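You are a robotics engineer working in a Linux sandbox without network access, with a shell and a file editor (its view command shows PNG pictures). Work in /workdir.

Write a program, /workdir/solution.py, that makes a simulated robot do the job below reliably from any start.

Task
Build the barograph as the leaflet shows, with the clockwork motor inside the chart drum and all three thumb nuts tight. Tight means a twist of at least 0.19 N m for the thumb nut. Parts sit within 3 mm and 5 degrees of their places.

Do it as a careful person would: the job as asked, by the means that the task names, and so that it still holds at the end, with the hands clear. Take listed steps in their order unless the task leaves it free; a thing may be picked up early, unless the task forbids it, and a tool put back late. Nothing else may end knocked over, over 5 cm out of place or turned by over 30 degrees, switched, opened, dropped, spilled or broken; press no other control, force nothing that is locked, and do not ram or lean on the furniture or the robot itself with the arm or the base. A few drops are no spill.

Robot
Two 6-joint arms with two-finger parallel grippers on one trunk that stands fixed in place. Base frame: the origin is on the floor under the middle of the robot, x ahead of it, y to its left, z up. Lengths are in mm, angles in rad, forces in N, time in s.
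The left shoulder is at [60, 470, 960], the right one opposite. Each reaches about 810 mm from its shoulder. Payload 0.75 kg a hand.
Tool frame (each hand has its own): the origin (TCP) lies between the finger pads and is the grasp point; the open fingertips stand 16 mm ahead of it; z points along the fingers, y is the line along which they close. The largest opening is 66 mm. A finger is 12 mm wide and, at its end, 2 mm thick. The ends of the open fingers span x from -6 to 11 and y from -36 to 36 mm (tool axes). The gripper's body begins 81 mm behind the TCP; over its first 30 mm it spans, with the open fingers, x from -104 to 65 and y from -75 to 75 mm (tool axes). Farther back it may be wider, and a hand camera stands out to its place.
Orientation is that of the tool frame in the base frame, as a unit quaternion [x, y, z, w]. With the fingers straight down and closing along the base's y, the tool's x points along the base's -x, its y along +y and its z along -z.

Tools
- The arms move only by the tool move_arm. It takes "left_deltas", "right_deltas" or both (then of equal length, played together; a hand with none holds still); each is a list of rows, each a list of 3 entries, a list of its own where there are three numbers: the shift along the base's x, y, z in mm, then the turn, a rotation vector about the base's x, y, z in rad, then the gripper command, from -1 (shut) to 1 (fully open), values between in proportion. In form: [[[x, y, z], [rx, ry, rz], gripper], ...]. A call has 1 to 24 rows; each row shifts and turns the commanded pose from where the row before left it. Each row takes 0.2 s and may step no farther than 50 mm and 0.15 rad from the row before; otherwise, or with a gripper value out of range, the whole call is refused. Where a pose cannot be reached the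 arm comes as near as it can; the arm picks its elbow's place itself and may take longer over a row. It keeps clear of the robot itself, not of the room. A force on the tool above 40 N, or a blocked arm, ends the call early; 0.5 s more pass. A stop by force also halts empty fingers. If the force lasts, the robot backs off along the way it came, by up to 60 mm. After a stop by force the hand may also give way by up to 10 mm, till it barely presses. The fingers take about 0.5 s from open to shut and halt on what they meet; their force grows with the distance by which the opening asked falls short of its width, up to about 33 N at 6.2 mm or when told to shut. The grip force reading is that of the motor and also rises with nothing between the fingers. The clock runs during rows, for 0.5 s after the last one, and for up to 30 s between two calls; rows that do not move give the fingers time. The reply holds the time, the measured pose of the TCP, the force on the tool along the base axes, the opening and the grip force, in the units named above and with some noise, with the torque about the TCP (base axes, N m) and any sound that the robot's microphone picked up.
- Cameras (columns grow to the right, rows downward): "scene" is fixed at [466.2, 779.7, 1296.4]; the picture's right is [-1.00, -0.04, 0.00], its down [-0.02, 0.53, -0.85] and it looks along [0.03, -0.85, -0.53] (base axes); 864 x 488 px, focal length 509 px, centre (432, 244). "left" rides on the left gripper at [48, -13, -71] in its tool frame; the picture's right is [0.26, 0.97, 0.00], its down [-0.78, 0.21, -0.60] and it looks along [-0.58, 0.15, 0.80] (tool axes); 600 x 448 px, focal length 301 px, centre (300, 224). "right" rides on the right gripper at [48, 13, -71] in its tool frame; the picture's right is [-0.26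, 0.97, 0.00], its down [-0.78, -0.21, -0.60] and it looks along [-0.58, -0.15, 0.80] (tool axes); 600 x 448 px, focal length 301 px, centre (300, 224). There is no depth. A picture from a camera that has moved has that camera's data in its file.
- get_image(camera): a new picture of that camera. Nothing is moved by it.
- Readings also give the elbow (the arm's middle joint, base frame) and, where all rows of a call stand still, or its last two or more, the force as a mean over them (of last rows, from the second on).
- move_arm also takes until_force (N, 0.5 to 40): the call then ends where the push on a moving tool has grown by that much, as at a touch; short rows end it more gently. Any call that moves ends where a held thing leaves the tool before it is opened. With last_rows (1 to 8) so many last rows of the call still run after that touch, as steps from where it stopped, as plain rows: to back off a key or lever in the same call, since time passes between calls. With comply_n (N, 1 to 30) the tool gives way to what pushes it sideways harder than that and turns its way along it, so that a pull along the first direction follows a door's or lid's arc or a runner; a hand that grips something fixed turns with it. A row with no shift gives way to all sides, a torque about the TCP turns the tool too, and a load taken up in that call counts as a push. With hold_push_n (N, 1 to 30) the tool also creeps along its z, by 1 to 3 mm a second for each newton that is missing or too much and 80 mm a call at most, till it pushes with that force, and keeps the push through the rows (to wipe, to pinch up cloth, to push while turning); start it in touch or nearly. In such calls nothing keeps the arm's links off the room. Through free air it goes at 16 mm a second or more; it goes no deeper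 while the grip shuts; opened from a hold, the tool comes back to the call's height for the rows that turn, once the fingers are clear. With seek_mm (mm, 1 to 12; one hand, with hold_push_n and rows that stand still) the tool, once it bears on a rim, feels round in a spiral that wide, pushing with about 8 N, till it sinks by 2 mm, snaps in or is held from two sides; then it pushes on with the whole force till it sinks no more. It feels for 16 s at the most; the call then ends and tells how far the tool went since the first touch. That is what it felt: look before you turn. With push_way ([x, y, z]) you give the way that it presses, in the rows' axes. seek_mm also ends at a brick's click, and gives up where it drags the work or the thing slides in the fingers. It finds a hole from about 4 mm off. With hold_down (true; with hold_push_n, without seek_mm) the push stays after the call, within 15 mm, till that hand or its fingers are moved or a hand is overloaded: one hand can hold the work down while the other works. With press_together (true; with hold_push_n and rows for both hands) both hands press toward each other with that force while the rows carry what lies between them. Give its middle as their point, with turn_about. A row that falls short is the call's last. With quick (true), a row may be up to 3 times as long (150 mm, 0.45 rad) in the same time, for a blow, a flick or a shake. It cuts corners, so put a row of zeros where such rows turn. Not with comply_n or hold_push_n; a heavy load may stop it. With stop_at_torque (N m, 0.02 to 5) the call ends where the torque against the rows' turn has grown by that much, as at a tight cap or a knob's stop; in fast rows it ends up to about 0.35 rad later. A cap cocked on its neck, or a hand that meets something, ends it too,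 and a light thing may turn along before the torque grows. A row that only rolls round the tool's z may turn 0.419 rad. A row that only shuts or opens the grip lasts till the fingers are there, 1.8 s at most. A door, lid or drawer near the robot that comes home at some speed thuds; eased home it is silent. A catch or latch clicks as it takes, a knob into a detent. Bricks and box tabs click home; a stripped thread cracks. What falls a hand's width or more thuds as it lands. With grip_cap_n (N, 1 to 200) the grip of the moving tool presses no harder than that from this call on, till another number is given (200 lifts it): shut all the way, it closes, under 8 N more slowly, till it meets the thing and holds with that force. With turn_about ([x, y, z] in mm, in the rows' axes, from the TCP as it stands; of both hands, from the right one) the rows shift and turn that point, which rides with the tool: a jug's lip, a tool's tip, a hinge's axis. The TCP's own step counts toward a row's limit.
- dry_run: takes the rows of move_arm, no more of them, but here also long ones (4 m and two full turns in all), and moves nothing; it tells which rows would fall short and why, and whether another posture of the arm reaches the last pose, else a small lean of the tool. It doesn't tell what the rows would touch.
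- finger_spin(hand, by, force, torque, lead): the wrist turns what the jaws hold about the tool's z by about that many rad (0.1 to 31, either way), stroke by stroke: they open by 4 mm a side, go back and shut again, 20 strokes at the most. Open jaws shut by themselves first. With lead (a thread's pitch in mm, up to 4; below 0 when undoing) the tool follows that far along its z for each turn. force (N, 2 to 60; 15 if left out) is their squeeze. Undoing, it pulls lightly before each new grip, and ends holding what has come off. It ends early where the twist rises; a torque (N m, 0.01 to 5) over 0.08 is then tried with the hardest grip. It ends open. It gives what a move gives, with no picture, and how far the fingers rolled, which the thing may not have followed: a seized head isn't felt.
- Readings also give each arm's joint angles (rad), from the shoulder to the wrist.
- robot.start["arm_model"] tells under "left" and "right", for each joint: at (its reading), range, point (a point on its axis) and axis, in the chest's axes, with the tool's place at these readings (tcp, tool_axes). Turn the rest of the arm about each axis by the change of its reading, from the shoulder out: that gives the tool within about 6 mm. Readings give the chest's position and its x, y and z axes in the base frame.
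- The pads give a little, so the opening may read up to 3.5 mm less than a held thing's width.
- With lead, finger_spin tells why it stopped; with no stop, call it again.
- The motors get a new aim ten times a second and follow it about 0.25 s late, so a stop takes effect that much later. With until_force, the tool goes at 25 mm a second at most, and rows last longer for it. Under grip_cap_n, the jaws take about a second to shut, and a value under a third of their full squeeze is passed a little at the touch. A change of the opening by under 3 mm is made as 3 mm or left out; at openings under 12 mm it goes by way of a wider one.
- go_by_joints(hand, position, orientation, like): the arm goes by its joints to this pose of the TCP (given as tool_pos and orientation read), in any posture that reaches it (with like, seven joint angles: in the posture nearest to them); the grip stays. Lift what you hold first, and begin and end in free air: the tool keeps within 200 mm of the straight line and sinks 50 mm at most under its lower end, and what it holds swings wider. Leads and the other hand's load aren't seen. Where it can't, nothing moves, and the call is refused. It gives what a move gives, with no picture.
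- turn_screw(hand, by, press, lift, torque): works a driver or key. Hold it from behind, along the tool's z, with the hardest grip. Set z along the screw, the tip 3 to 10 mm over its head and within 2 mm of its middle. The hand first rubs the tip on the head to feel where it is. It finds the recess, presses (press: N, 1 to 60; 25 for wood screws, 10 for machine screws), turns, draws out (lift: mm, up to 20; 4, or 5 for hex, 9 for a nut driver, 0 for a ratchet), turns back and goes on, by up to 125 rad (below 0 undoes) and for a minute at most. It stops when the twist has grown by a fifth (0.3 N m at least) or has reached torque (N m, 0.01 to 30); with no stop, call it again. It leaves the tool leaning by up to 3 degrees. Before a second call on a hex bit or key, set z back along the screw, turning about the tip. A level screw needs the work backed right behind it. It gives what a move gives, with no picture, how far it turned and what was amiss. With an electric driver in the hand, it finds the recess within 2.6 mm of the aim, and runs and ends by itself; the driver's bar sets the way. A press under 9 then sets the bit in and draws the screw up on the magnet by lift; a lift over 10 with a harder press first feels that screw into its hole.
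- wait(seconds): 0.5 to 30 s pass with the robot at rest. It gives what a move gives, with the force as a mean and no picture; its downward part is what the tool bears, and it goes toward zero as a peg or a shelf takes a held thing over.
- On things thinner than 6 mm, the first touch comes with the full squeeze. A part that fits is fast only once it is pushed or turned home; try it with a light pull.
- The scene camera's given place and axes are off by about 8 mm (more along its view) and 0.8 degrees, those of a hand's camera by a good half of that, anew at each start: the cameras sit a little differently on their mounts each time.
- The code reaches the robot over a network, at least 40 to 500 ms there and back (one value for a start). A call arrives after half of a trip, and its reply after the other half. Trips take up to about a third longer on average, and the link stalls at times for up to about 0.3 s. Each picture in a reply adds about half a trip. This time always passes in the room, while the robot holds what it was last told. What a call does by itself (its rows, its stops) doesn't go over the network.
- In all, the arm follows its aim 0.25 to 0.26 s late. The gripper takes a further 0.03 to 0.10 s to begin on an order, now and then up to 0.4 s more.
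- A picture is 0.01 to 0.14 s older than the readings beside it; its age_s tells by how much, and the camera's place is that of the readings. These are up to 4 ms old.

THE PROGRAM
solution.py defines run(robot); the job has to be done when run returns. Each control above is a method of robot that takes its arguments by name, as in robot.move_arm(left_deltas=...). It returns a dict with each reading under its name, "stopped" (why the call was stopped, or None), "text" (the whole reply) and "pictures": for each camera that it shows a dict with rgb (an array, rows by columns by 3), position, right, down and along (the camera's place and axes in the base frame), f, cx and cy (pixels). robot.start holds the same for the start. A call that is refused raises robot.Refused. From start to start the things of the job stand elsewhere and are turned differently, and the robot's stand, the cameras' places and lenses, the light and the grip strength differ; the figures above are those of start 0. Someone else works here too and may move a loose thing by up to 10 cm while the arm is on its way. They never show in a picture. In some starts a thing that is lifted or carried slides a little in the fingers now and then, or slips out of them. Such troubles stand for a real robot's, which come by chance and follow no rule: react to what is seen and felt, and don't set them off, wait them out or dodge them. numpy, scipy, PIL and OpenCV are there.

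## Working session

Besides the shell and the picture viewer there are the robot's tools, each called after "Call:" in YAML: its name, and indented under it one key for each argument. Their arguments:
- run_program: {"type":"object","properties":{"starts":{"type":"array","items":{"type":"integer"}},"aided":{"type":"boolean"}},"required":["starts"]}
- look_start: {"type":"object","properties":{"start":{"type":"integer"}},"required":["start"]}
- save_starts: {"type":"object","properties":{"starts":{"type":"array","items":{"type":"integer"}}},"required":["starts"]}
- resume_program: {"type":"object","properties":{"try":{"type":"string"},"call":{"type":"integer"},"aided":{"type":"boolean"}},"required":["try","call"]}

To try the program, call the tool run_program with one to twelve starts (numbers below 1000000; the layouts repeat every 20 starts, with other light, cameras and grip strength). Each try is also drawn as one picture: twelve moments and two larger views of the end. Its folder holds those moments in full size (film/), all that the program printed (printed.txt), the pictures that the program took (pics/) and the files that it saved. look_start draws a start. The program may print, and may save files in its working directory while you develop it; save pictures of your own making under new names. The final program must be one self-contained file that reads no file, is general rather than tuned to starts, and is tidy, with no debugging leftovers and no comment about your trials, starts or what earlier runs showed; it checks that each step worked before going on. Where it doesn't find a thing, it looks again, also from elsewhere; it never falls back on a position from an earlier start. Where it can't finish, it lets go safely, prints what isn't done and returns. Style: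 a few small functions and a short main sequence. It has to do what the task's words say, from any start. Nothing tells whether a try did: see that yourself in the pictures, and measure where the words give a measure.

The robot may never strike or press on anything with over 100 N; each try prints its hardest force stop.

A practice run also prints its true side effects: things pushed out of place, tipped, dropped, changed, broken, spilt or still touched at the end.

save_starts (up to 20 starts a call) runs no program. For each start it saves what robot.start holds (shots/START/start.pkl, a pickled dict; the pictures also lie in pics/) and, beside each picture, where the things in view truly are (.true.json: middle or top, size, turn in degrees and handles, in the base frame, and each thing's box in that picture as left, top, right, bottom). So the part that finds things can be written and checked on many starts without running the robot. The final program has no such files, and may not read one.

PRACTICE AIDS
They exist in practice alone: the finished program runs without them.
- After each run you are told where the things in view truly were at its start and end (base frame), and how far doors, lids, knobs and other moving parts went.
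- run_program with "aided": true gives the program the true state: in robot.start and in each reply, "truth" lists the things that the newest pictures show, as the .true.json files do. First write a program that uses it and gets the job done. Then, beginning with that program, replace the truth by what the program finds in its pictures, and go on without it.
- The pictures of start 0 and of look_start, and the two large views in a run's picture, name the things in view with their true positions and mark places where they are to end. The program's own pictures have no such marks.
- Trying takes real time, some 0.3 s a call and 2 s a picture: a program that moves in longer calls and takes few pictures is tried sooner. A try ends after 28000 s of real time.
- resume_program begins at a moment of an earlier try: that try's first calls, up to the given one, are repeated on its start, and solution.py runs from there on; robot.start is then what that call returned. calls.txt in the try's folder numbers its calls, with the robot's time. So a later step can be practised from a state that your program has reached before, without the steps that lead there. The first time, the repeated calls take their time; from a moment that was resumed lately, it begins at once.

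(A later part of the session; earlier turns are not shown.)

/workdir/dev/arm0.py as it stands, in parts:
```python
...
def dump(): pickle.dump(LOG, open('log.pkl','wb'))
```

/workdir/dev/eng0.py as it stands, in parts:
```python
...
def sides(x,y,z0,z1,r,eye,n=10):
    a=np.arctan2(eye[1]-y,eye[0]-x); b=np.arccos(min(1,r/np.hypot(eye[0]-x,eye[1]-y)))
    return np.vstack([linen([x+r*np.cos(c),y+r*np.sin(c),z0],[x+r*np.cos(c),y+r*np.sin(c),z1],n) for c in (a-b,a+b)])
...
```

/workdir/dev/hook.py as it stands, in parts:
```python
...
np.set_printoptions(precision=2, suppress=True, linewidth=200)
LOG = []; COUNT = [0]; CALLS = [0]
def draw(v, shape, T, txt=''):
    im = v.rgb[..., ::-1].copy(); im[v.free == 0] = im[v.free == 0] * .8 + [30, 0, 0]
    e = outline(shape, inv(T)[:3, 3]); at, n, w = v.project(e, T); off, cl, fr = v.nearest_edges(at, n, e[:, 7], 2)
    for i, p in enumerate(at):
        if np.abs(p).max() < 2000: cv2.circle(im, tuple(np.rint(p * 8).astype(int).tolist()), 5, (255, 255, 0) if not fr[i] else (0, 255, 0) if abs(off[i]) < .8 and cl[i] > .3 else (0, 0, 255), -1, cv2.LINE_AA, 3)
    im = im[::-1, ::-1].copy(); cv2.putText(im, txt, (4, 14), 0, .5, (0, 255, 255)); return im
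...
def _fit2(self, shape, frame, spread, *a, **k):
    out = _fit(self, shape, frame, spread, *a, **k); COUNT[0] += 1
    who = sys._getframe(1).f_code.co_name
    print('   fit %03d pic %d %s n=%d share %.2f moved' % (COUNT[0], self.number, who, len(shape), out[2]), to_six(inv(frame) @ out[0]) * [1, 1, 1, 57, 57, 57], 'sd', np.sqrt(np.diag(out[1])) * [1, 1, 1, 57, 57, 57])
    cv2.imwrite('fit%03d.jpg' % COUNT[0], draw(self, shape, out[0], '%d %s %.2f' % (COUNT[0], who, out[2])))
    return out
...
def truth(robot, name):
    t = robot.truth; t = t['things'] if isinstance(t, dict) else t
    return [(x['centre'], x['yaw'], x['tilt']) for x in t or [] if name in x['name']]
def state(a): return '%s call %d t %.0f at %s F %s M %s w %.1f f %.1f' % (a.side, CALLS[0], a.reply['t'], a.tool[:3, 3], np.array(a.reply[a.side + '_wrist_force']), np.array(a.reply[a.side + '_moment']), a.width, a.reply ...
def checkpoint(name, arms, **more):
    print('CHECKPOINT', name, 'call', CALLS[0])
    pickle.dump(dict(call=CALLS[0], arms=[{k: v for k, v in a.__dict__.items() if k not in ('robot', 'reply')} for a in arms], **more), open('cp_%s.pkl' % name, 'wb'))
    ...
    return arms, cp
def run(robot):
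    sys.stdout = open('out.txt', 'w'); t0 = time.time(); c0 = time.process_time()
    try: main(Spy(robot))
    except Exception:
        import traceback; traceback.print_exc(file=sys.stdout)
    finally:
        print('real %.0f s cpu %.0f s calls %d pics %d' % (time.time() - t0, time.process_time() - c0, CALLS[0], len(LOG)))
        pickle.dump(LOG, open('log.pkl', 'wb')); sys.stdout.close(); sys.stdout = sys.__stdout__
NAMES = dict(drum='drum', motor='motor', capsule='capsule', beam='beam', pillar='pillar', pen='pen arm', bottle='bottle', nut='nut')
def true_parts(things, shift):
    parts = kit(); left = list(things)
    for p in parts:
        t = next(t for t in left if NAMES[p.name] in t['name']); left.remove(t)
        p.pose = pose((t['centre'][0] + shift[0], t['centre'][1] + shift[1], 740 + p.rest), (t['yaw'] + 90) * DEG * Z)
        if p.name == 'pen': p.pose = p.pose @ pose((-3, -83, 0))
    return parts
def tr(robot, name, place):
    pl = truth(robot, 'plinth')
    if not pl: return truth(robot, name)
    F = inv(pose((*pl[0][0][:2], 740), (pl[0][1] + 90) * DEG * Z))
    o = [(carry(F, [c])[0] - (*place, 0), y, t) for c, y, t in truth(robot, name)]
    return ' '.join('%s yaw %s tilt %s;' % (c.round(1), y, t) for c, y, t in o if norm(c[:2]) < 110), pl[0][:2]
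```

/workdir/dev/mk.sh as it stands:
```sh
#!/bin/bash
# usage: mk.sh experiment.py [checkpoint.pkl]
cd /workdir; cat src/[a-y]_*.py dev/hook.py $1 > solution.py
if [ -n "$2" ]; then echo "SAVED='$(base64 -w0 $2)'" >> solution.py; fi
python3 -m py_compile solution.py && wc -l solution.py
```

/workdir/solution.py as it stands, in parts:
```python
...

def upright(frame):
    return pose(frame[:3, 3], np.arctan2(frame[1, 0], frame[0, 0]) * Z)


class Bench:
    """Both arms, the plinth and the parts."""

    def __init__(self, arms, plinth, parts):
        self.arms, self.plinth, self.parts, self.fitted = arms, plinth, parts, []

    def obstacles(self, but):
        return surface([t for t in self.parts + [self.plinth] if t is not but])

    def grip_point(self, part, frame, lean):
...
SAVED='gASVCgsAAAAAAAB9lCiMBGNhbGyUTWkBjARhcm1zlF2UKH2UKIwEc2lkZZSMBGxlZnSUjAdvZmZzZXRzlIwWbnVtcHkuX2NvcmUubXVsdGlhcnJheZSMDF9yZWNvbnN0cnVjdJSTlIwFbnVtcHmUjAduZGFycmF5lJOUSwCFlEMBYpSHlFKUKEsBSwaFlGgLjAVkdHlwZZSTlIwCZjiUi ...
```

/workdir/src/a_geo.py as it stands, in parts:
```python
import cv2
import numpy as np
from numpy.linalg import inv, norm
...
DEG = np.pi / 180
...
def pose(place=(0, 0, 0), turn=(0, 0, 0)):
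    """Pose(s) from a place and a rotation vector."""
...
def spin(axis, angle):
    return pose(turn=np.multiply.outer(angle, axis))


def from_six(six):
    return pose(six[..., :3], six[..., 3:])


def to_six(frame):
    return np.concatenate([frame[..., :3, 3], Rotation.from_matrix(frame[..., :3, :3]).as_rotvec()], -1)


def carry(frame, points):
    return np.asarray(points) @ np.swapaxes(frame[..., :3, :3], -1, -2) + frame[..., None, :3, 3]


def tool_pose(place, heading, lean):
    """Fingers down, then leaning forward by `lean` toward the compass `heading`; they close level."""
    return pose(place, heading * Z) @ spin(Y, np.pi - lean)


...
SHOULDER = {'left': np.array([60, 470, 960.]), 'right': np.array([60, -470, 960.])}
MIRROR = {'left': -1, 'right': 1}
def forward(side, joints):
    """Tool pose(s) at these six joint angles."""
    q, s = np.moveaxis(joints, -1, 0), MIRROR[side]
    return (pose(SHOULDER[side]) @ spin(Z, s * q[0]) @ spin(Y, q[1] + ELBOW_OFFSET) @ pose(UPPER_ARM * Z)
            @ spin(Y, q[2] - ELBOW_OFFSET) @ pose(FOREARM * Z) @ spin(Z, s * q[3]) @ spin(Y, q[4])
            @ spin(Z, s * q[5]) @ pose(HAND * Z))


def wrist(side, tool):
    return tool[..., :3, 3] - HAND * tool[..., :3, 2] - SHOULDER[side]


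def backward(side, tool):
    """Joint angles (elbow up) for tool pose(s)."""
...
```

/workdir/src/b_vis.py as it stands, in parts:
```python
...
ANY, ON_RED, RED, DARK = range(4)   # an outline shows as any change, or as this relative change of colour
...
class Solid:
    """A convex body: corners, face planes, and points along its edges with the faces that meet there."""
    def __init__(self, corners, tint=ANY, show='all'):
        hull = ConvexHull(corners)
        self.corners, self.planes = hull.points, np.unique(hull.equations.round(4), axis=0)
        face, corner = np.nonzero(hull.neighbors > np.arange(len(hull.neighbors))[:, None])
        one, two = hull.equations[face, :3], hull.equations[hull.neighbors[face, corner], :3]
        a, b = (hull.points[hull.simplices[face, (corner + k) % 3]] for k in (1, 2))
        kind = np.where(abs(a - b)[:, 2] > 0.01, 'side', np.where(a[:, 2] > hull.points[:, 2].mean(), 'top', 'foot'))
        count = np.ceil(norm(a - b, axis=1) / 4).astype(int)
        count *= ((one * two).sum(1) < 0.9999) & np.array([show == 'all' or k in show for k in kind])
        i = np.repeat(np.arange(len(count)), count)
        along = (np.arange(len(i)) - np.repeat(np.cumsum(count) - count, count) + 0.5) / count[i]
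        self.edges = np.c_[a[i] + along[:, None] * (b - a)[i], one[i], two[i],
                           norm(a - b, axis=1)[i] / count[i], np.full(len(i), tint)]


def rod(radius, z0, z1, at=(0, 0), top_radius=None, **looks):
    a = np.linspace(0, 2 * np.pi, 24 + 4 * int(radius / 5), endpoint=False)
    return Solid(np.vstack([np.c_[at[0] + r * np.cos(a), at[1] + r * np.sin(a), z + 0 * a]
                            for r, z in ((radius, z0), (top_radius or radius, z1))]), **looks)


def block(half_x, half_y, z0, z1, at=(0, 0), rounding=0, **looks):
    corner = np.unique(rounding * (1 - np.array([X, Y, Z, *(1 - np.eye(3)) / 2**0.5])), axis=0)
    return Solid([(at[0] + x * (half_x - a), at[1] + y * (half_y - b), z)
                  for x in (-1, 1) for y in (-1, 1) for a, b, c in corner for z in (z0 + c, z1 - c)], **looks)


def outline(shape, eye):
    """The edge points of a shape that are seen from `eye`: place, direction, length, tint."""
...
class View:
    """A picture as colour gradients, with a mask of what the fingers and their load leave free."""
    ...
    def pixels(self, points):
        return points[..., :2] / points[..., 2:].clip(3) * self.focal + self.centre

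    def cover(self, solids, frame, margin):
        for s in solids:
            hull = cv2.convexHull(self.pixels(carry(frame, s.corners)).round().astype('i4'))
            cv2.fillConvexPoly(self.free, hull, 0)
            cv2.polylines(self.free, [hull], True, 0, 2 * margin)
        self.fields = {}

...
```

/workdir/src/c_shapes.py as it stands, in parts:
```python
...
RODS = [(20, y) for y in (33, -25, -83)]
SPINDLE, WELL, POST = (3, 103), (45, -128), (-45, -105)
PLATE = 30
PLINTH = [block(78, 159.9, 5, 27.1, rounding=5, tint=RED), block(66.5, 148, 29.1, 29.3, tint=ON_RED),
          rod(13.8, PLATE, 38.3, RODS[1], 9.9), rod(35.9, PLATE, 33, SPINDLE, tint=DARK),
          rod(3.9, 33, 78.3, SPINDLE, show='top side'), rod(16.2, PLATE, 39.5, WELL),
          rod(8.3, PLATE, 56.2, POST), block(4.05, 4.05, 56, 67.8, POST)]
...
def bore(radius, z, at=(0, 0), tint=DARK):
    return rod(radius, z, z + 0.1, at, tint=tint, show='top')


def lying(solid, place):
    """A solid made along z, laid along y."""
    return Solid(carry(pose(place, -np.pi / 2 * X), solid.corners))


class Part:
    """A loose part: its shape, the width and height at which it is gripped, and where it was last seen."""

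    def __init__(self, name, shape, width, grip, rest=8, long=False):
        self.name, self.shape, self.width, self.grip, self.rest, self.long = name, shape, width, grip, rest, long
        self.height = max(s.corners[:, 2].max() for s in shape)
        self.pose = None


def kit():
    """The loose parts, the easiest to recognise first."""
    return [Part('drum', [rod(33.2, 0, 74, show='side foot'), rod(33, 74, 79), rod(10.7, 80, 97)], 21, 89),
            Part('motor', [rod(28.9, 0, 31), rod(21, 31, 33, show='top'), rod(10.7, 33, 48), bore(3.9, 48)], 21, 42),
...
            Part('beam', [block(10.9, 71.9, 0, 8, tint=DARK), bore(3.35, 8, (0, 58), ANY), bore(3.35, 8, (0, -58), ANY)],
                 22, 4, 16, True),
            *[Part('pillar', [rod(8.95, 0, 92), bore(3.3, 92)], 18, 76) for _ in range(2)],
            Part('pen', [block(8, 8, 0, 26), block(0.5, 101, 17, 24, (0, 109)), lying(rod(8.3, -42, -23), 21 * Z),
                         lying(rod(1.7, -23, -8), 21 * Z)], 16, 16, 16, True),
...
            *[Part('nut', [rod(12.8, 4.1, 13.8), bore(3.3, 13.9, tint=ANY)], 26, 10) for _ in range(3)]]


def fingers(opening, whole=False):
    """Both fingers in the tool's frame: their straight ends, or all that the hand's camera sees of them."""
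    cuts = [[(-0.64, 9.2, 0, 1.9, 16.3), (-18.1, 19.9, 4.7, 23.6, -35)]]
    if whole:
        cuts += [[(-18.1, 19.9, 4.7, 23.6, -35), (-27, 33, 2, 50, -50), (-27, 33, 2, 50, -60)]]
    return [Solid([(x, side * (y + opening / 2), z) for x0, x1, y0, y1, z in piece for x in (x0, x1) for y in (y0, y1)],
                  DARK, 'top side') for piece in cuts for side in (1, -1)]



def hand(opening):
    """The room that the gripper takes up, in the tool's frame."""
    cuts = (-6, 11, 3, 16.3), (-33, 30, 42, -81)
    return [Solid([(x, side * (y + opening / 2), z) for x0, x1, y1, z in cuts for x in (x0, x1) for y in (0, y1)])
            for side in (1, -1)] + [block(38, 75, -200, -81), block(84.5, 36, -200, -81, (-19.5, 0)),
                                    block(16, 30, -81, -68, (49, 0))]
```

View /tmp/m.png

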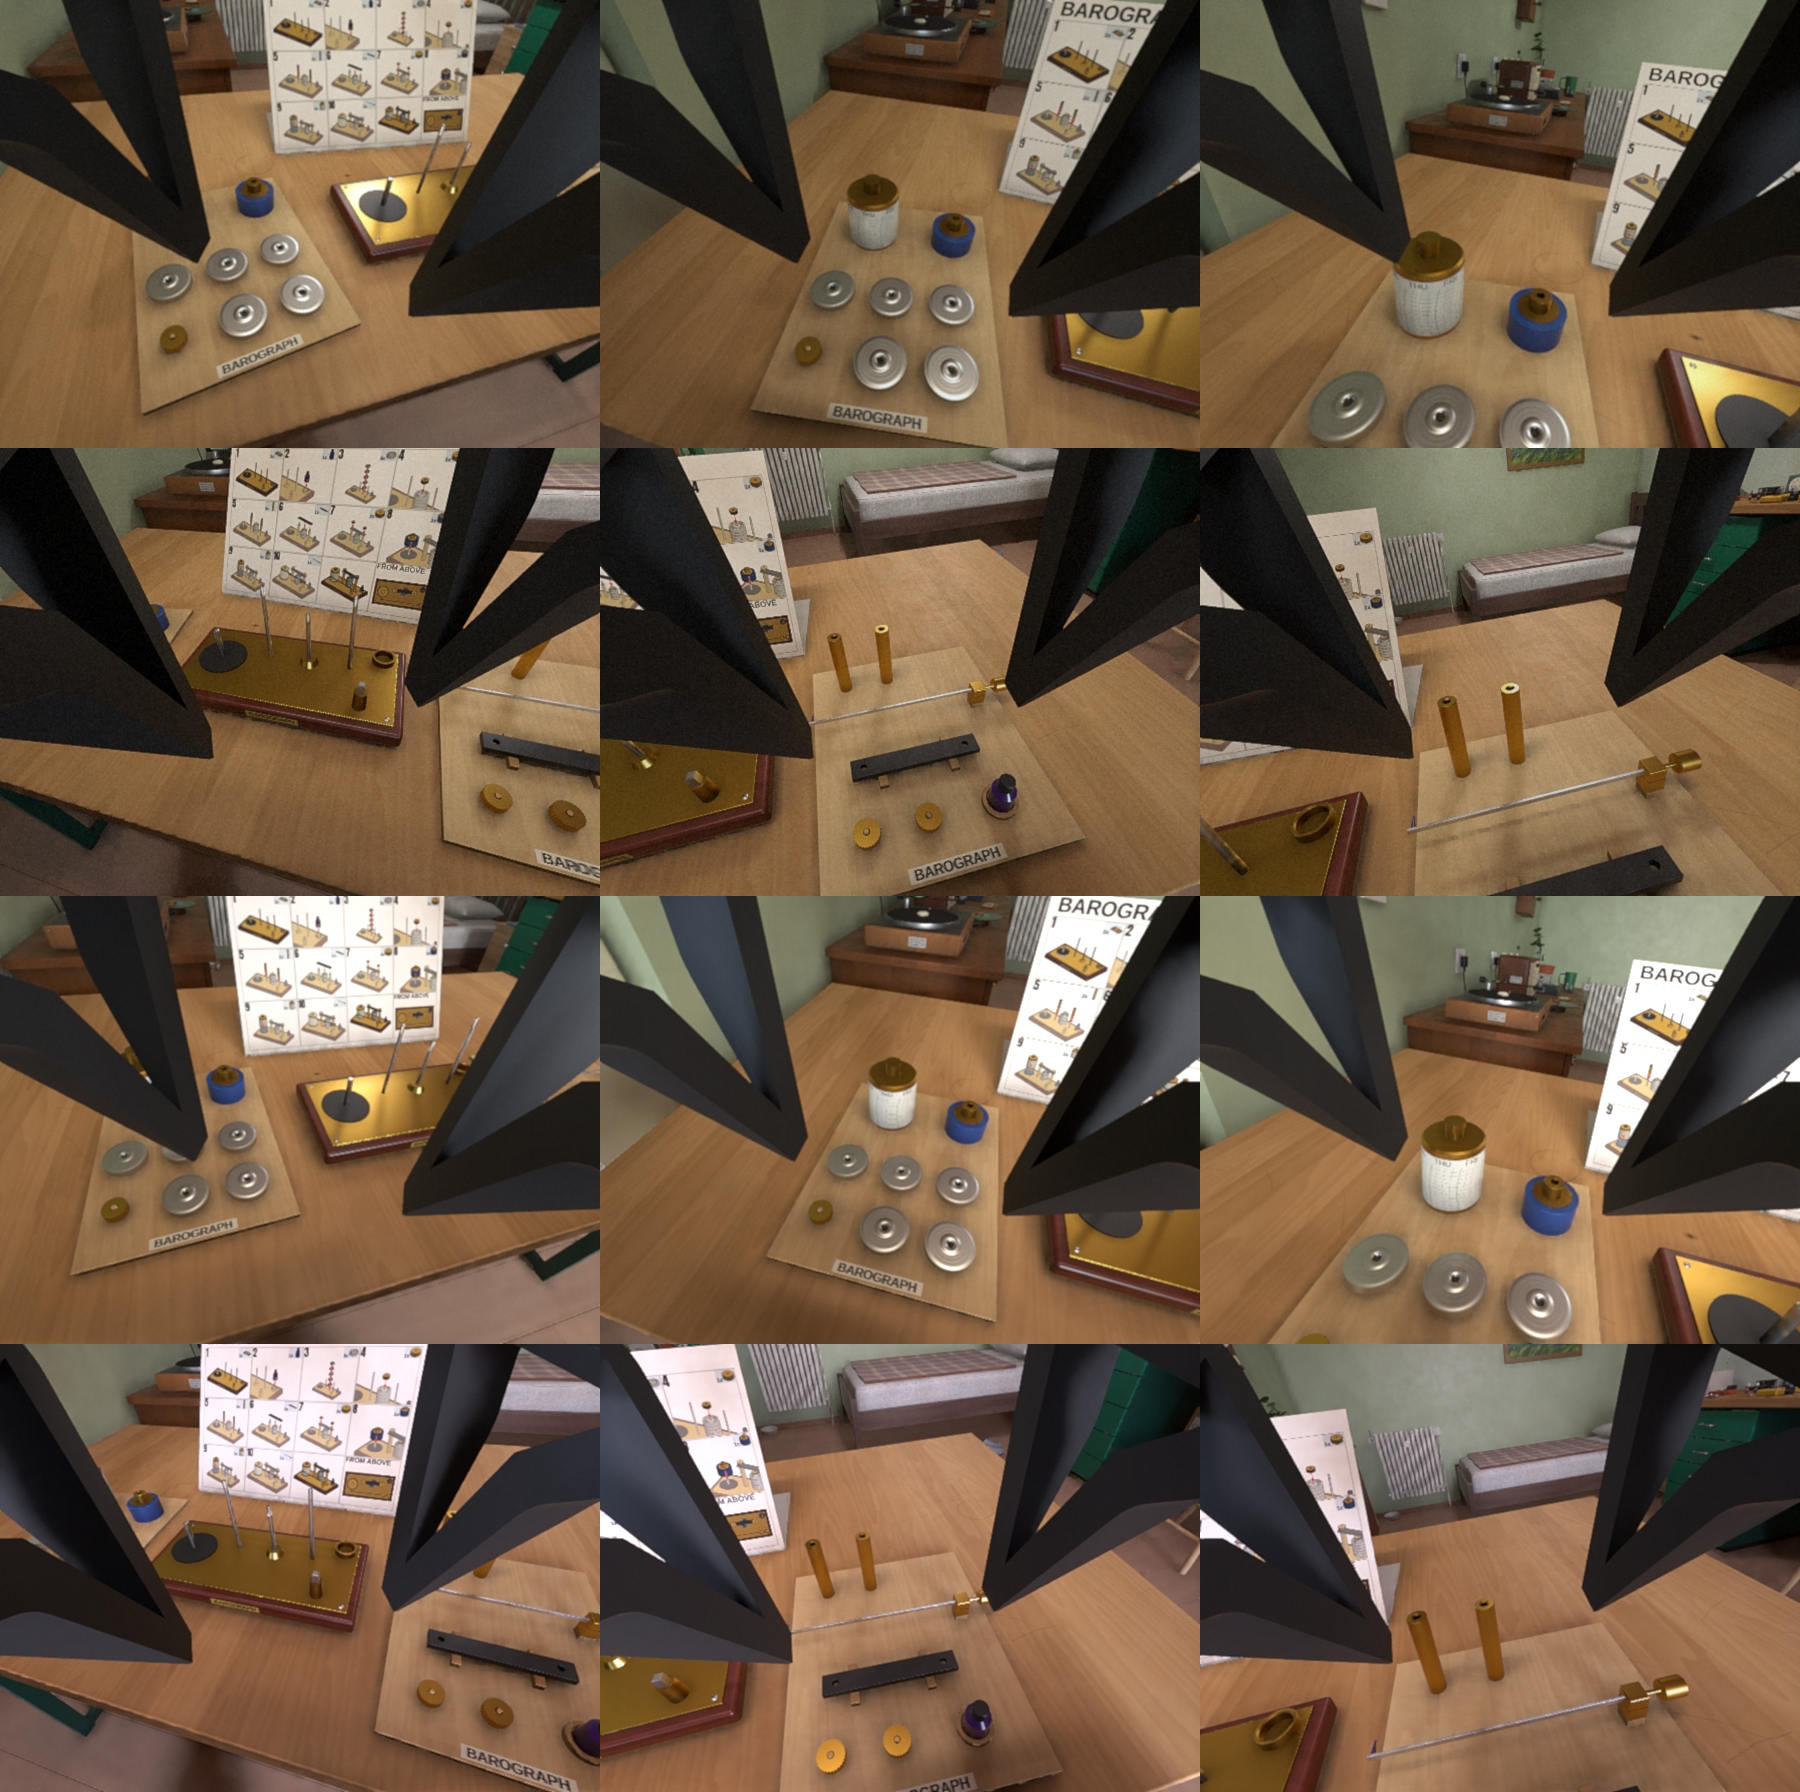

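```bash
cd /workdir; python3 - <<'E'
s=open('src/b_vis.py').read()
s=s.replace('''        self.corners, self.planes = hull.points, np.unique(hull.equations.round(4), axis=0)
''','''        self.corners, self.planes = hull.points, np.unique(hull.equations.round(4), axis=0)
        self.tint, self.show = tint, show
''')
s=s.replace('''                           norm(a - b, axis=1)[i] / count[i], np.full(len(i), tint)]
''','''                           norm(a - b, axis=1)[i] / count[i], np.full(len(i), tint)]

    def moved(self, frame):
        return Solid(carry(frame, self.corners), self.tint, self.show)
''')
open('src/b_vis.py','w').write(s)

s=open('src/c_shapes.py').read()
a=s.index('def lying'); b=s.index('def fingers')
s=s[:a]+'''class Part:
    """A thing's shape, the width and the height at which it is gripped, and where it was last seen."""

    def __init__(self, name, shape, width=0, grip=0, long=False):
        self.name, self.shape, self.width, self.grip, self.long = name, shape, width, grip, long
        self.height = max(s.corners[:, 2].max() for s in shape)
        self.pose = None


def kit():
    """The loose parts, the easiest to recognise first."""
    lying = pose(21 * Z, -np.pi / 2 * X)
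    return [Part('drum', [rod(33.2, 0, 74, show='side foot'), rod(33, 74, 79), rod(10.7, 80, 97)], 21, 88),
            Part('motor', [rod(28.9, 0, 31), rod(21, 31, 33, show='top'), rod(10.7, 33, 48), bore(3.9, 48)], 21, 42),
            Part('beam', [block(10.9, 71.9, 0, 8, tint=DARK), *[bore(3.35, 8, (0, y), ANY) for y in (58, -58)]], 22, 3, True),
            Part('bottle', [rod(11.9, 0.8, 28.1), rod(11.9, 28.1, 34, top_radius=7.2, show='side'),
                            rod(7.4, 34, 45, show='side foot'), rod(7.4, 45, 46, top_radius=6.4, show='top side')], 24, 22),
            *[Part('pillar', [rod(8.95, 0, 92), bore(3.3, 92)], 18, 72) for _ in range(2)],
            *[Part('nut', [rod(12.8, 4.1, 13.8), bore(3.3, 13.9, tint=ANY)], 26, 9) for _ in range(3)],
            *[Part('capsule', [rod(26, 1.5, 10.5), bore(3.5, 11.7)], 52, 6) for _ in range(5)],
            Part('pen', [block(8, 8, 0, 26), block(0.5, 101, 17, 24, (0, 109)), rod(8.3, -42, -23).moved(lying),
                         rod(1.7, -23, -8).moved(lying)], 16, 14, True)]


# Where a part goes on the plinth; heights of its underside: when it enters, when it is let go, and in the end.
Seat = namedtuple('Seat', 'part place entry release height')
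MOVEMENT = [Seat('bottle', WELL, 39.5, PLATE, PLATE),
            *[Seat('capsule', RODS[1], 112, max(80, height), height) for height in 38.3 + 12 * np.arange(5)],
            Seat('nut', RODS[1], 112, 104.3, 98.3),
            *[Seat('pillar', place, 144, PLATE, PLATE) for place in RODS[::2]],
            Seat('beam', RODS[1], 144, 122, 122),
            *[Seat('nut', place, 144, 136, 130) for place in RODS[::2]]]
RECORDER = [Seat('motor', SPINDLE, 78.3, 33, 33), Seat('drum', SPINDLE, 64, 33, 33), Seat('pen', POST, 67.8, 56, 56)]


'''+s[b:].replace('\n\n\n\ndef hand','\n\n\ndef hand')
open('src/c_shapes.py','w').write(s)
s=open('src/a_geo.py').read()
s=s.replace('import cv2\n','from collections import namedtuple\n\nimport cv2\n',1)
s=s.replace('''def tool_pose(place''','''def upright(frame):
    return pose(frame[:3, 3], yaw(frame) * Z)


def yaw(frame):
    return np.arctan2(frame[1, 0], frame[0, 0])


def doubt(*sigmas):
    return np.diag(np.square(sigmas))


def tool_pose(place''')
open('src/a_geo.py','w').write(s)
E
cat > src/d_arm.py <<'E'


# ---------------------------------------------------------------- one arm

OPEN, REACH = 66, 592
TABLE = 740
CLEAR = TABLE + 160     # a height above all that stands on the table
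LAG = np.array([[2, 44, 13, 2, 5, 2], [-2, 4, -1, -2, -3, -2]]) / 1000   # joint minus command: falling, rising


class Trouble(Exception):
    """A step did not work."""


class Arm:
    """An arm commanded joint by joint, so that each joint's friction can be allowed for."""

    def __init__(self, robot, side):
        self.robot, self.side = robot, side
        self.offsets, self.mount, self.given_mount = np.zeros(6), None, None
        self.opening, self.held, self.rising = OPEN, None, np.ones(6, bool)
        self.note(robot.start)

    def note(self, reply):
        self.reply, self.width = reply, reply[self.side + '_grip_width']
        self.read = pose(reply[self.side + '_tool_pos'], Rotation.from_quat(reply[self.side + '_orientation']).as_rotvec())
        self.joints = backward(self.side, self.read) + self.offsets
        self.tool = forward(self.side, self.joints)

    def command(self, joints, lag):
        """The reading to ask for, so that the joints come to rest where they are wanted."""
        return joints - self.offsets - lag * [1, norm(wrist(self.side, forward(self.side, joints))[:2]) / 490, 1, 1, 1, 1]

    def relax(self):
        """Stays where it is without pushing. Stops and opening under load alter the command; this sets it anew."""
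        self.want = self.peak = self.joints
        self.aim = self.command(self.joints, LAG.mean(0))
        tool = within_reach(self.side, forward(self.side, self.aim), REACH + 11)
        self.aim = backward(self.side, tool)
        self.note(self.robot.go_by_joints(hand=self.side, position=tool[:3, 3].tolist(),
                                          orientation=Rotation.from_matrix(tool[:3, :3]).as_quat().tolist(),
                                          like=list(self.reply[self.side + '_joint angles'])))

    def rows(self, path):
        """Rows that take the joints along a path."""
        rows, grip = [], 2 * self.opening / OPEN - 1
        for self.want in path:
            self.peak = np.where(self.rising == (self.want > self.peak), self.want, self.peak)
            turns = abs(self.want - self.peak) > 0.0015
            self.rising, self.peak = self.rising ^ turns, np.where(turns, self.want, self.peak)
            aim = self.command(self.want, np.where(self.rising, LAG[1], LAG[0]))
            old, new = forward(self.side, np.array([self.aim, aim]))
            shift, turn = (new - old)[:3, 3], to_six(new @ inv(old))[3:]
            count = int(max(norm(shift) / 48, norm(turn) / 0.145)) + 1
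            rows += [[(shift / count).tolist(), (turn / count).tolist(), grip]] * count
            self.aim = aim
        return rows

    def follow(self, tools, rest=1):
        path = list(backward(self.side, np.array(tools)))
        drive({self: self.rows(path + path[-1:] * rest)})

    def go(self, goal, pace=45):
        """Moves straight through free air, at most `pace` mm a row and easing out, to near a pose."""
        for _ in range(2):
            self.want = self.peak = self.joints
            shift, turn = (goal - self.tool)[:3, 3], to_six(goal @ inv(self.tool))[3:]
            count = int(1.5 * max(norm(shift), 300 * norm(turn)) / pace) + 1
            self.follow([pose(self.tool[:3, 3] + t * shift, t * turn) @ pose(turn=to_six(self.tool)[3:])
                         for t in np.sin(np.arange(1, count + 1) / count * np.pi / 2)])
            if norm((self.tool - goal)[:3, 3]) < 20:
                return
            self.relax()
        raise Trouble(f'the {self.side} arm does not get to {goal[:3, 3].round()}')

    def travel(self, goal):
        """Up, across above everything, and to a pose."""
        height = CLEAR + (20 if self.held is None else norm(self.held[:3, 3]))
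        for tool in (self.tool, goal):
            tool = within_reach(self.side, pose(max(0, height - tool[2, 3]) * Z) @ tool)
            if norm(tool - self.tool) > 12:
                self.go(tool, 35)
        if norm(goal - tool) > 1 or norm((goal - self.tool)[:3, :3]) > 0.1:
            self.go(goal, 20)

    def park(self):
        goal = tool_pose((330, -MIRROR[self.side] * 400, 1000), 0, 10 * DEG)
        if norm(goal - self.tool) > 40:
            self.travel(goal)

    def shift(self, by, pace=3, turn=0 * Z, about=0 * Z):
        """Shifts and turns the last command, so that joints that keep their way follow closely."""
        tool, count = forward(self.side, self.want), int(max(norm(by), 150 * norm(turn)) / pace) + 1
        self.follow([pose(about + t * by, t * turn) @ pose(-about) @ tool for t in np.arange(1, count + 1) / count])

    def set_opening(self, opening):
        self.opening = float(min(opening, OPEN))
        drive({self: [[[0, 0, 0], [0, 0, 0], 2 * self.opening / OPEN - 1]]})

    def grip(self, width):
        self.set_opening(0)
        if not -4.5 < self.width - width < 2.5:
            raise Trouble(f'the {self.side} hand closed to {self.width:.0f} mm instead of {width} mm')

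    def let_go(self, opening):
        self.relax()
        self.held = None
        self.set_opening(opening)
        self.relax()

    def look(self, masked=True):
        """A picture, with the camera's pose, the tool's pose and the joints as read."""
        picture = self.robot.get_image(camera=self.side)['pictures'][self.side]
        given = pose(picture['position'], Rotation.from_matrix(
            np.transpose([picture[k] for k in ('right', 'down', 'along')])).as_rotvec())
        if self.mount is None:
            self.mount = self.given_mount = inv(self.read) @ given
        view = View(picture)
        view.read = backward(self.side, given @ inv(self.given_mount))
        view.tool = forward(self.side, view.read + self.offsets)
        view.camera = view.tool @ self.mount
        if masked:
            self.hide_fingers(view)
        return view

    def hide_fingers(self, view):
        view.cover(fingers(self.width, whole=True), inv(self.mount), 3)

    def look_at(self, target, heading, lean, distance, roll=0, masked=True):
        """A picture with a point between the open fingertips, from `distance` or as near as the arm reaches."""
        mirror = MIRROR[self.side] * DEG
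        tool = tool_pose((0, 0, 0), mirror * heading, lean * DEG) @ spin(Z, mirror * roll)
        eye = (self.mount if self.mount is not None else pose((48, 0, -71)))[:3, 3]
        ray = tool[:3, :3] @ ((8, 0, 16) - eye)
        tool[:3, 3] = target - tool[:3, :3] @ eye - distance * ray / norm(ray)
        tool[2, 3] = max(tool[2, 3], CLEAR + 20)
        self.opening = OPEN
        self.travel(within_reach(self.side, tool, REACH - 7))
        self.follow([forward(self.side, self.want)], rest=0)
        return self.look(masked)


def within_reach(side, tool, reach=REACH):
    """The pose, drawn in toward the shoulder as far as the arm needs."""
    w = wrist(side, tool)
    return pose(-w * [1, 1, 0] * max(0, 1 - np.sqrt(reach**2 - w[2]**2) / norm(w[:2]))) @ tool


def drive(rows):
    """Plays the rows of one arm, or of both together."""
    count = max(map(len, rows.values()))
    for first in range(0, count, 24):
        robot = next(iter(rows)).robot
        reply = robot.move_arm(**{arm.side + '_deltas': (own + [[[0, 0, 0], [0, 0, 0], own[-1][2]]] * count)
                                  [first:min(first + 24, count)] for arm, own in rows.items()})
        for arm in rows:
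            arm.note(reply)
        if reply['stopped']:
            for arm in rows:
                arm.relax()
            raise Trouble(reply['stopped'])
E
cat > src/e_cal.py <<'E'


# ---------------------------------------------------------------- calibration on the plinth and the fingers

ARM_DOUBT = np.array([.03, .01, .01, .06, .015, .035, 6, 6, 6, .008, .008, .008])    # joints, camera mount
VIEWPOINTS = [(15, 28, 350, 0), (35, 20, 290, 20), (20, 40, 360, 60), (75, 45, 370, 60), (75, 20, 300, -20),
              (75, 25, 320, -40), (10, 35, 390, -60)]   # heading, lean, distance, roll


class Calibration:
    """Least squares for the plinth's place and heading, and each arm's joint offsets and camera mount."""

    def __init__(self, arms):
        self.arms, self.sightings = arms, []
        self.prior = np.r_[45, 60, 0.08, ARM_DOUBT, ARM_DOUBT]
        self.x, self.spread = np.zeros(27), np.diag(self.prior**2)

    def plinth(self, x):
        return pose((565 + x[0], -50 + x[1], TABLE), x[2] * Z)

    def expect(self, x, arm, joints):
        """The pose in the arm's camera of the plinth (or, without joints, of the fingers)."""
        own = x[3 + 12 * self.arms.index(arm):][:12]
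        mount = from_six(own[6:]) @ arm.given_mount
        return inv(mount) if joints is None else inv(forward(arm.side, joints + own[:6]) @ mount) @ self.plinth(x)

    def misfits(self, x):
        return [root @ to_six(back @ self.expect(x, arm, joints)) for arm, joints, back, root in self.sightings]

    def add(self, view, arm, shape, joints, noise):
        guess = self.expect(self.x, arm, joints)
        slope = np.array([to_six(inv(guess) @ self.expect(self.x + 1e-5 * e, arm, joints)) for e in np.eye(27)]) / 1e-5
        for seed in range(3):
            found, spread, share = view.fit(shape, guess, 2 * slope.T @ self.spread @ slope + 9 * noise, True, seed)
            if share > 0.4:
                self.sightings.append((arm, joints, inv(found), inv(np.linalg.cholesky(2 * spread + noise))))
                self.solve()
                return True
        return False

    def solve(self):
        result = least_squares(lambda x: np.concatenate(self.misfits(x) + [x / self.prior]), self.x,
                               loss='soft_l1', f_scale=2, x_scale=self.prior, max_nfev=12)
        self.x, self.spread = result.x, inv(result.jac.T @ result.jac)
        for arm, own in zip(self.arms, self.x[3:].reshape(2, 12)):
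            if arm.given_mount is not None:
                arm.offsets, arm.mount = own[:6], from_six(own[6:]) @ arm.given_mount
                arm.note(arm.reply)

    def look_round(self, arm, farther):
        """Looks at the plinth from several sides. Returns how often it was found."""
        seen = 0
        for heading, lean, distance, roll in VIEWPOINTS:
            view = arm.look_at(self.plinth(self.x)[:3, 3] + 50 * Z, heading, lean, distance + farther, roll, False)
            if seen < 3:
                self.add(view, arm, fingers(arm.width), None, doubt(.15, .15, .15, .002, .002, .002))
            arm.hide_fingers(view)
            seen += self.add(view, arm, PLINTH, view.read, doubt(.4, .4, .4, .0015, .0015, .0015))
        arm.park()
        return seen


def calibrate(arms):
    """Calibrates both arms and their cameras. Returns the plinth's pose."""
    for farther in (0, 30, 60):
        fit = Calibration(arms)
        if all(fit.look_round(arm, farther) >= 5 for arm in arms):
            return fit.plinth(fit.x)
    raise Trouble('the plinth is not found')
E
cat > src/f_find.py <<'E'


# ---------------------------------------------------------------- finding things

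CELL = 48
FOUND = 0.3     # the share of an outline that has to lie on edges


def locate(view, thing, spread):
    """Refits a thing's pose to a picture, searching wider if need be. Tells whether it was found."""
    guess = inv(view.camera) @ thing.pose
    near, far = (view.fit(thing.shape, guess, spread, wide) for wide in (False, True))
    best = far if far[2] > near[2] + 0.03 else near
    if best[2] < FOUND + 0.05:
        best = max(best, view.fit(thing.shape, guess, 6 * spread, True, 1), key=lambda fit: fit[2])
    if best[2] > FOUND:
        thing.pose = view.camera @ best[0]
    return best[2] > FOUND


def merit(views, part, middle, offsets, blur):
    """How well the part's outline lies on edges in all views, for poses `offsets` about a pose `middle`."""
    total, seen = np.zeros(len(offsets)), 25
    for view in views:
        frame = inv(view.camera) @ middle
        if (abs(view.pixels(frame[:3, 3]) - view.centre) < view.centre + 30).all():
            edges = outline(part.shape, inv(frame)[:3, 3])
            edges = edges[norm(edges[:, :2], axis=1) < 75]
            stride = len(edges) // 60 + 1
            score, length = view.score(edges[::stride], frame @ offsets, blur)
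            total, seen = total + stride * score, seen + stride * length
    return total / seen


def candidates(views, part, middles):
    """Merits and poses at which the part may stand, the best first: a grid search, then a fine one at each peak."""
    steps = np.arange(2 - CELL / 2, CELL / 2, 4)
    yaws = np.arange(-40, 41, 5) * DEG if part.long else [0]
    grid = from_six(np.array([(x, y, 0, 0, 0, angle) for x in steps for y in steps for angle in yaws]))
    peaks = []
    for middle in middles:
        merits = merit(views, part, pose(middle), grid, 3)
        peaks.append((merits.max(), pose(middle) @ grid[merits.argmax()]))
    rng, found = np.random.default_rng(0), []
    for _, frame in sorted(peaks, key=lambda peak: -peak[0])[:40]:
        for blur, scale in ((2, 1), (1, 0.5), (1, 0.2)):
            offsets = from_six(rng.normal(size=(400, 6)) * scale * [3, 3, 3, 0, 0, 0.04 * part.long])
            merits = merit(views, part, frame, offsets, blur)
            frame = frame @ offsets[merits.argmax()]
        found.append((merits.max(), frame))
    return sorted(found, key=lambda peak: -peak[0])


def footprint(part, frame):
    """Points along the middle of a part, and its half width."""
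    corners = np.vstack([s.corners for s in part.shape])
    radius = corners[:, 0].max()
    along = np.linspace(corners[:, 1].min() + radius, corners[:, 1].max() - radius, 20)
    return carry(frame, np.outer(along, Y))[:, :2], radius


def overlap(one, two):
    return norm(one[0][:, None] - two[0], axis=-1).min() < one[1] + two[1] - 6


def find_parts(views, parts, middles):
    """Gives each part the best pose that no other part takes up, or None."""
    found, taken = {}, []
    for part in parts:
        if part.name not in found:
            found[part.name] = candidates(views, part, middles)
        part.pose = next((frame for value, frame in found[part.name] if value > 0.085
                          and not any(overlap(footprint(part, frame), other) for other in taken)), None)
        if part.pose is not None:
            taken.append(footprint(part, part.pose))


def room_in_front(views, plinth):
    """The distance from the plinth's front to the table's edge."""
    edge = [block(0.01, 260, -0.1, 0, show='top')]
    gaps = np.arange(20, 200)
    shifts = from_six(np.array([(-78 - gap, 0, 0, 0, 0, angle) for gap in gaps for angle in np.arange(-4, 4.1, .5) * DEG]))
    merits = sum(view.score(outline(edge, 300 * Z), inv(view.camera) @ pose(plinth[:3, 3]) @ shifts, 2)[0] for view in views)
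    return gaps[merits.reshape(len(gaps), -1).max(1).argmax()]
E
cat > src/f_plan.py <<'E'


# ---------------------------------------------------------------- choosing how to hold things

PAD = np.array([3.5, 0, 10])    # the point of the tool that is set on a part's grip point
HEADINGS, LEANS = np.arange(-120, 121, 5) * DEG, np.arange(0, 53, 2.5) * DEG


def grip_pose(point, heading, lean):
    tool = spin(Z, heading) @ spin(Y, np.pi - np.asarray(lean))
    tool[..., :3, 3] = point - tool[..., :3, :3] @ PAD
    return tool


def tip_depth(lean):
    """How far the fingertips reach below the grip point."""
    return 5.7 * np.sin(lean) + 6.3 * np.cos(lean)


def grip_point(part, frame, lean):
    """Where to grip a part: as low as it asks, but with the fingertips off the board."""
    floor = min(frame[2, 3], TABLE + 8) if frame[2, 3] < TABLE + 22 else frame[2, 3]
    return np.r_[frame[:2, 3], max(frame[2, 3] + part.grip, floor + tip_depth(lean) + 1.5)]


def surface(things):
    """Points on the things, in the base frame."""
    return np.vstack([carry(t.pose, np.vstack([s.corners, s.edges[:, :3]])) for t in things for s in t.shape])


def grip_costs(side, point, moves, opening, obstacles, headings):
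    """For each lean and heading, how awkward it is to grip at `point` and make each of the straight moves."""
    tools = grip_pose(point, headings[None], LEANS[:, None])
    near = obstacles[(norm((obstacles - point)[:, :2], axis=1) < 220) & (obstacles[:, 2] > point[2] - 12)]
    near = np.unique((near / 2).round() * 2, axis=0)
    solids, room = hand(min(opening, OPEN)), np.full(tools.shape[:2], 12.)
    stretch = np.max([norm(wrist(side, pose(move) @ tools), axis=-1) for move in [0 * Z, *moves]], 0)
    for index in zip(*np.nonzero(stretch < REACH + 5)):
        points = carry(inv(tools[index]), near)
        room[index] = min([(points @ s.planes[:, :3].T + s.planes[:, 3]).max(1).min(initial=12) for s in solids]
                          + [carry(tools[index], s.corners)[:, 2].min() - TABLE - 14 for s in solids[2:]])
    _, _, _, roll, pitch, twist = np.moveaxis(abs(backward(side, tools)), -1, 0)
    return (np.where(stretch < REACH + 5, (stretch - REACH + 12).clip(0)**2 / 40, np.inf) + (12 - room)**2 / 6
            + 4 * LEANS[:, None] + twist + 100 * (0.5 - pitch).clip(0) + 100 * (roll - 1.7).clip(0))


Plan = namedtuple('Plan', 'cost arm part lean pick_heading seat_heading')


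def plan(arm, part, seat, plinth, obstacles):
    """One lean for picking and fitting, so that the part stays upright, and a heading for each."""
    tables, choices = [], []
    for frame, rise, opening in ((part.pose, part.height - part.grip + 35, part.width + 20),
                                 (plinth @ pose((*seat.place, seat.release)), seat.entry + 38 - seat.release, part.width + 10)):
        choices.append(np.array([yaw(frame) + MIRROR[arm.side] * np.pi / 2]) if part.long else HEADINGS)
        tables.append(grip_costs(arm.side, grip_point(part, frame, 0.6), [rise * Z], opening, obstacles, choices[-1]))
    total = sum(table.min(1) for table in tables)
    best = total.argmin()
    return Plan(total[best], arm, part, LEANS[best], *(c[table[best].argmin()] for c, table in zip(choices, tables)))
E
cat > src/g_work.py <<'E'


# ---------------------------------------------------------------- the work

SURVEY = [(-150, 200, 30, 5), (-20, 335, 0, 10), (60, 335, 35, 15), (60, 335, -30, 15), (130, 335, 0, 25),
          (0, 100, 50, 20)]     # ahead of and beside the plinth, heading, lean
SPARE = (-40, 20)               # a free spot on the plinth's plate
SWING = 45 * DEG
TIGHT = 0.19


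class Bench:
    """Both arms, the plinth with what is fitted to it, and the loose parts."""

    def __init__(self, robot):
        self.arms = [Arm(robot, side) for side in SHOULDER]
        self.plinth, self.loose = Part('plinth', PLINTH), kit()
        self.home = self.room = None

    def use(self, arm):
        for other in self.arms:
            if other is not arm:
                other.park()
        return arm

    def nearer_arm(self, point):
        return self.use(min(self.arms, key=lambda arm: norm(point - SHOULDER[arm.side])))

    def on_plinth(self, place, height):
        return self.plinth.pose @ pose((*place, height))

    def obstacles(self, but=None):
        return surface([t for t in [self.plinth] + self.loose if t is not but and t.pose is not None])

    # ------------------------------------------------------------ looking

    def see_plinth(self, view, shift=2., turn=0.008):
        self.plinth.pose = pose(np.r_[self.plinth.pose[:2, 3], TABLE], yaw(self.plinth.pose) * Z)
        return locate(view, self.plinth, doubt(shift, shift, 1.5, .005, .005, turn))

    def find_plinth(self):
        for heading, lean, distance, roll in VIEWPOINTS:
            middle = self.plinth.pose[:3, 3] + 50 * Z
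            if self.see_plinth(self.nearer_arm(middle).look_at(middle, heading, lean, distance, roll), 20, 0.05):
                return
        raise Trouble('the plinth is not found')

    def survey(self, aside=0):
        """Looks over the table with both hands, and finds the loose parts and the table's edge."""
        views = []
        for arm in self.arms:
            for ahead, beside, heading, lean in SURVEY:
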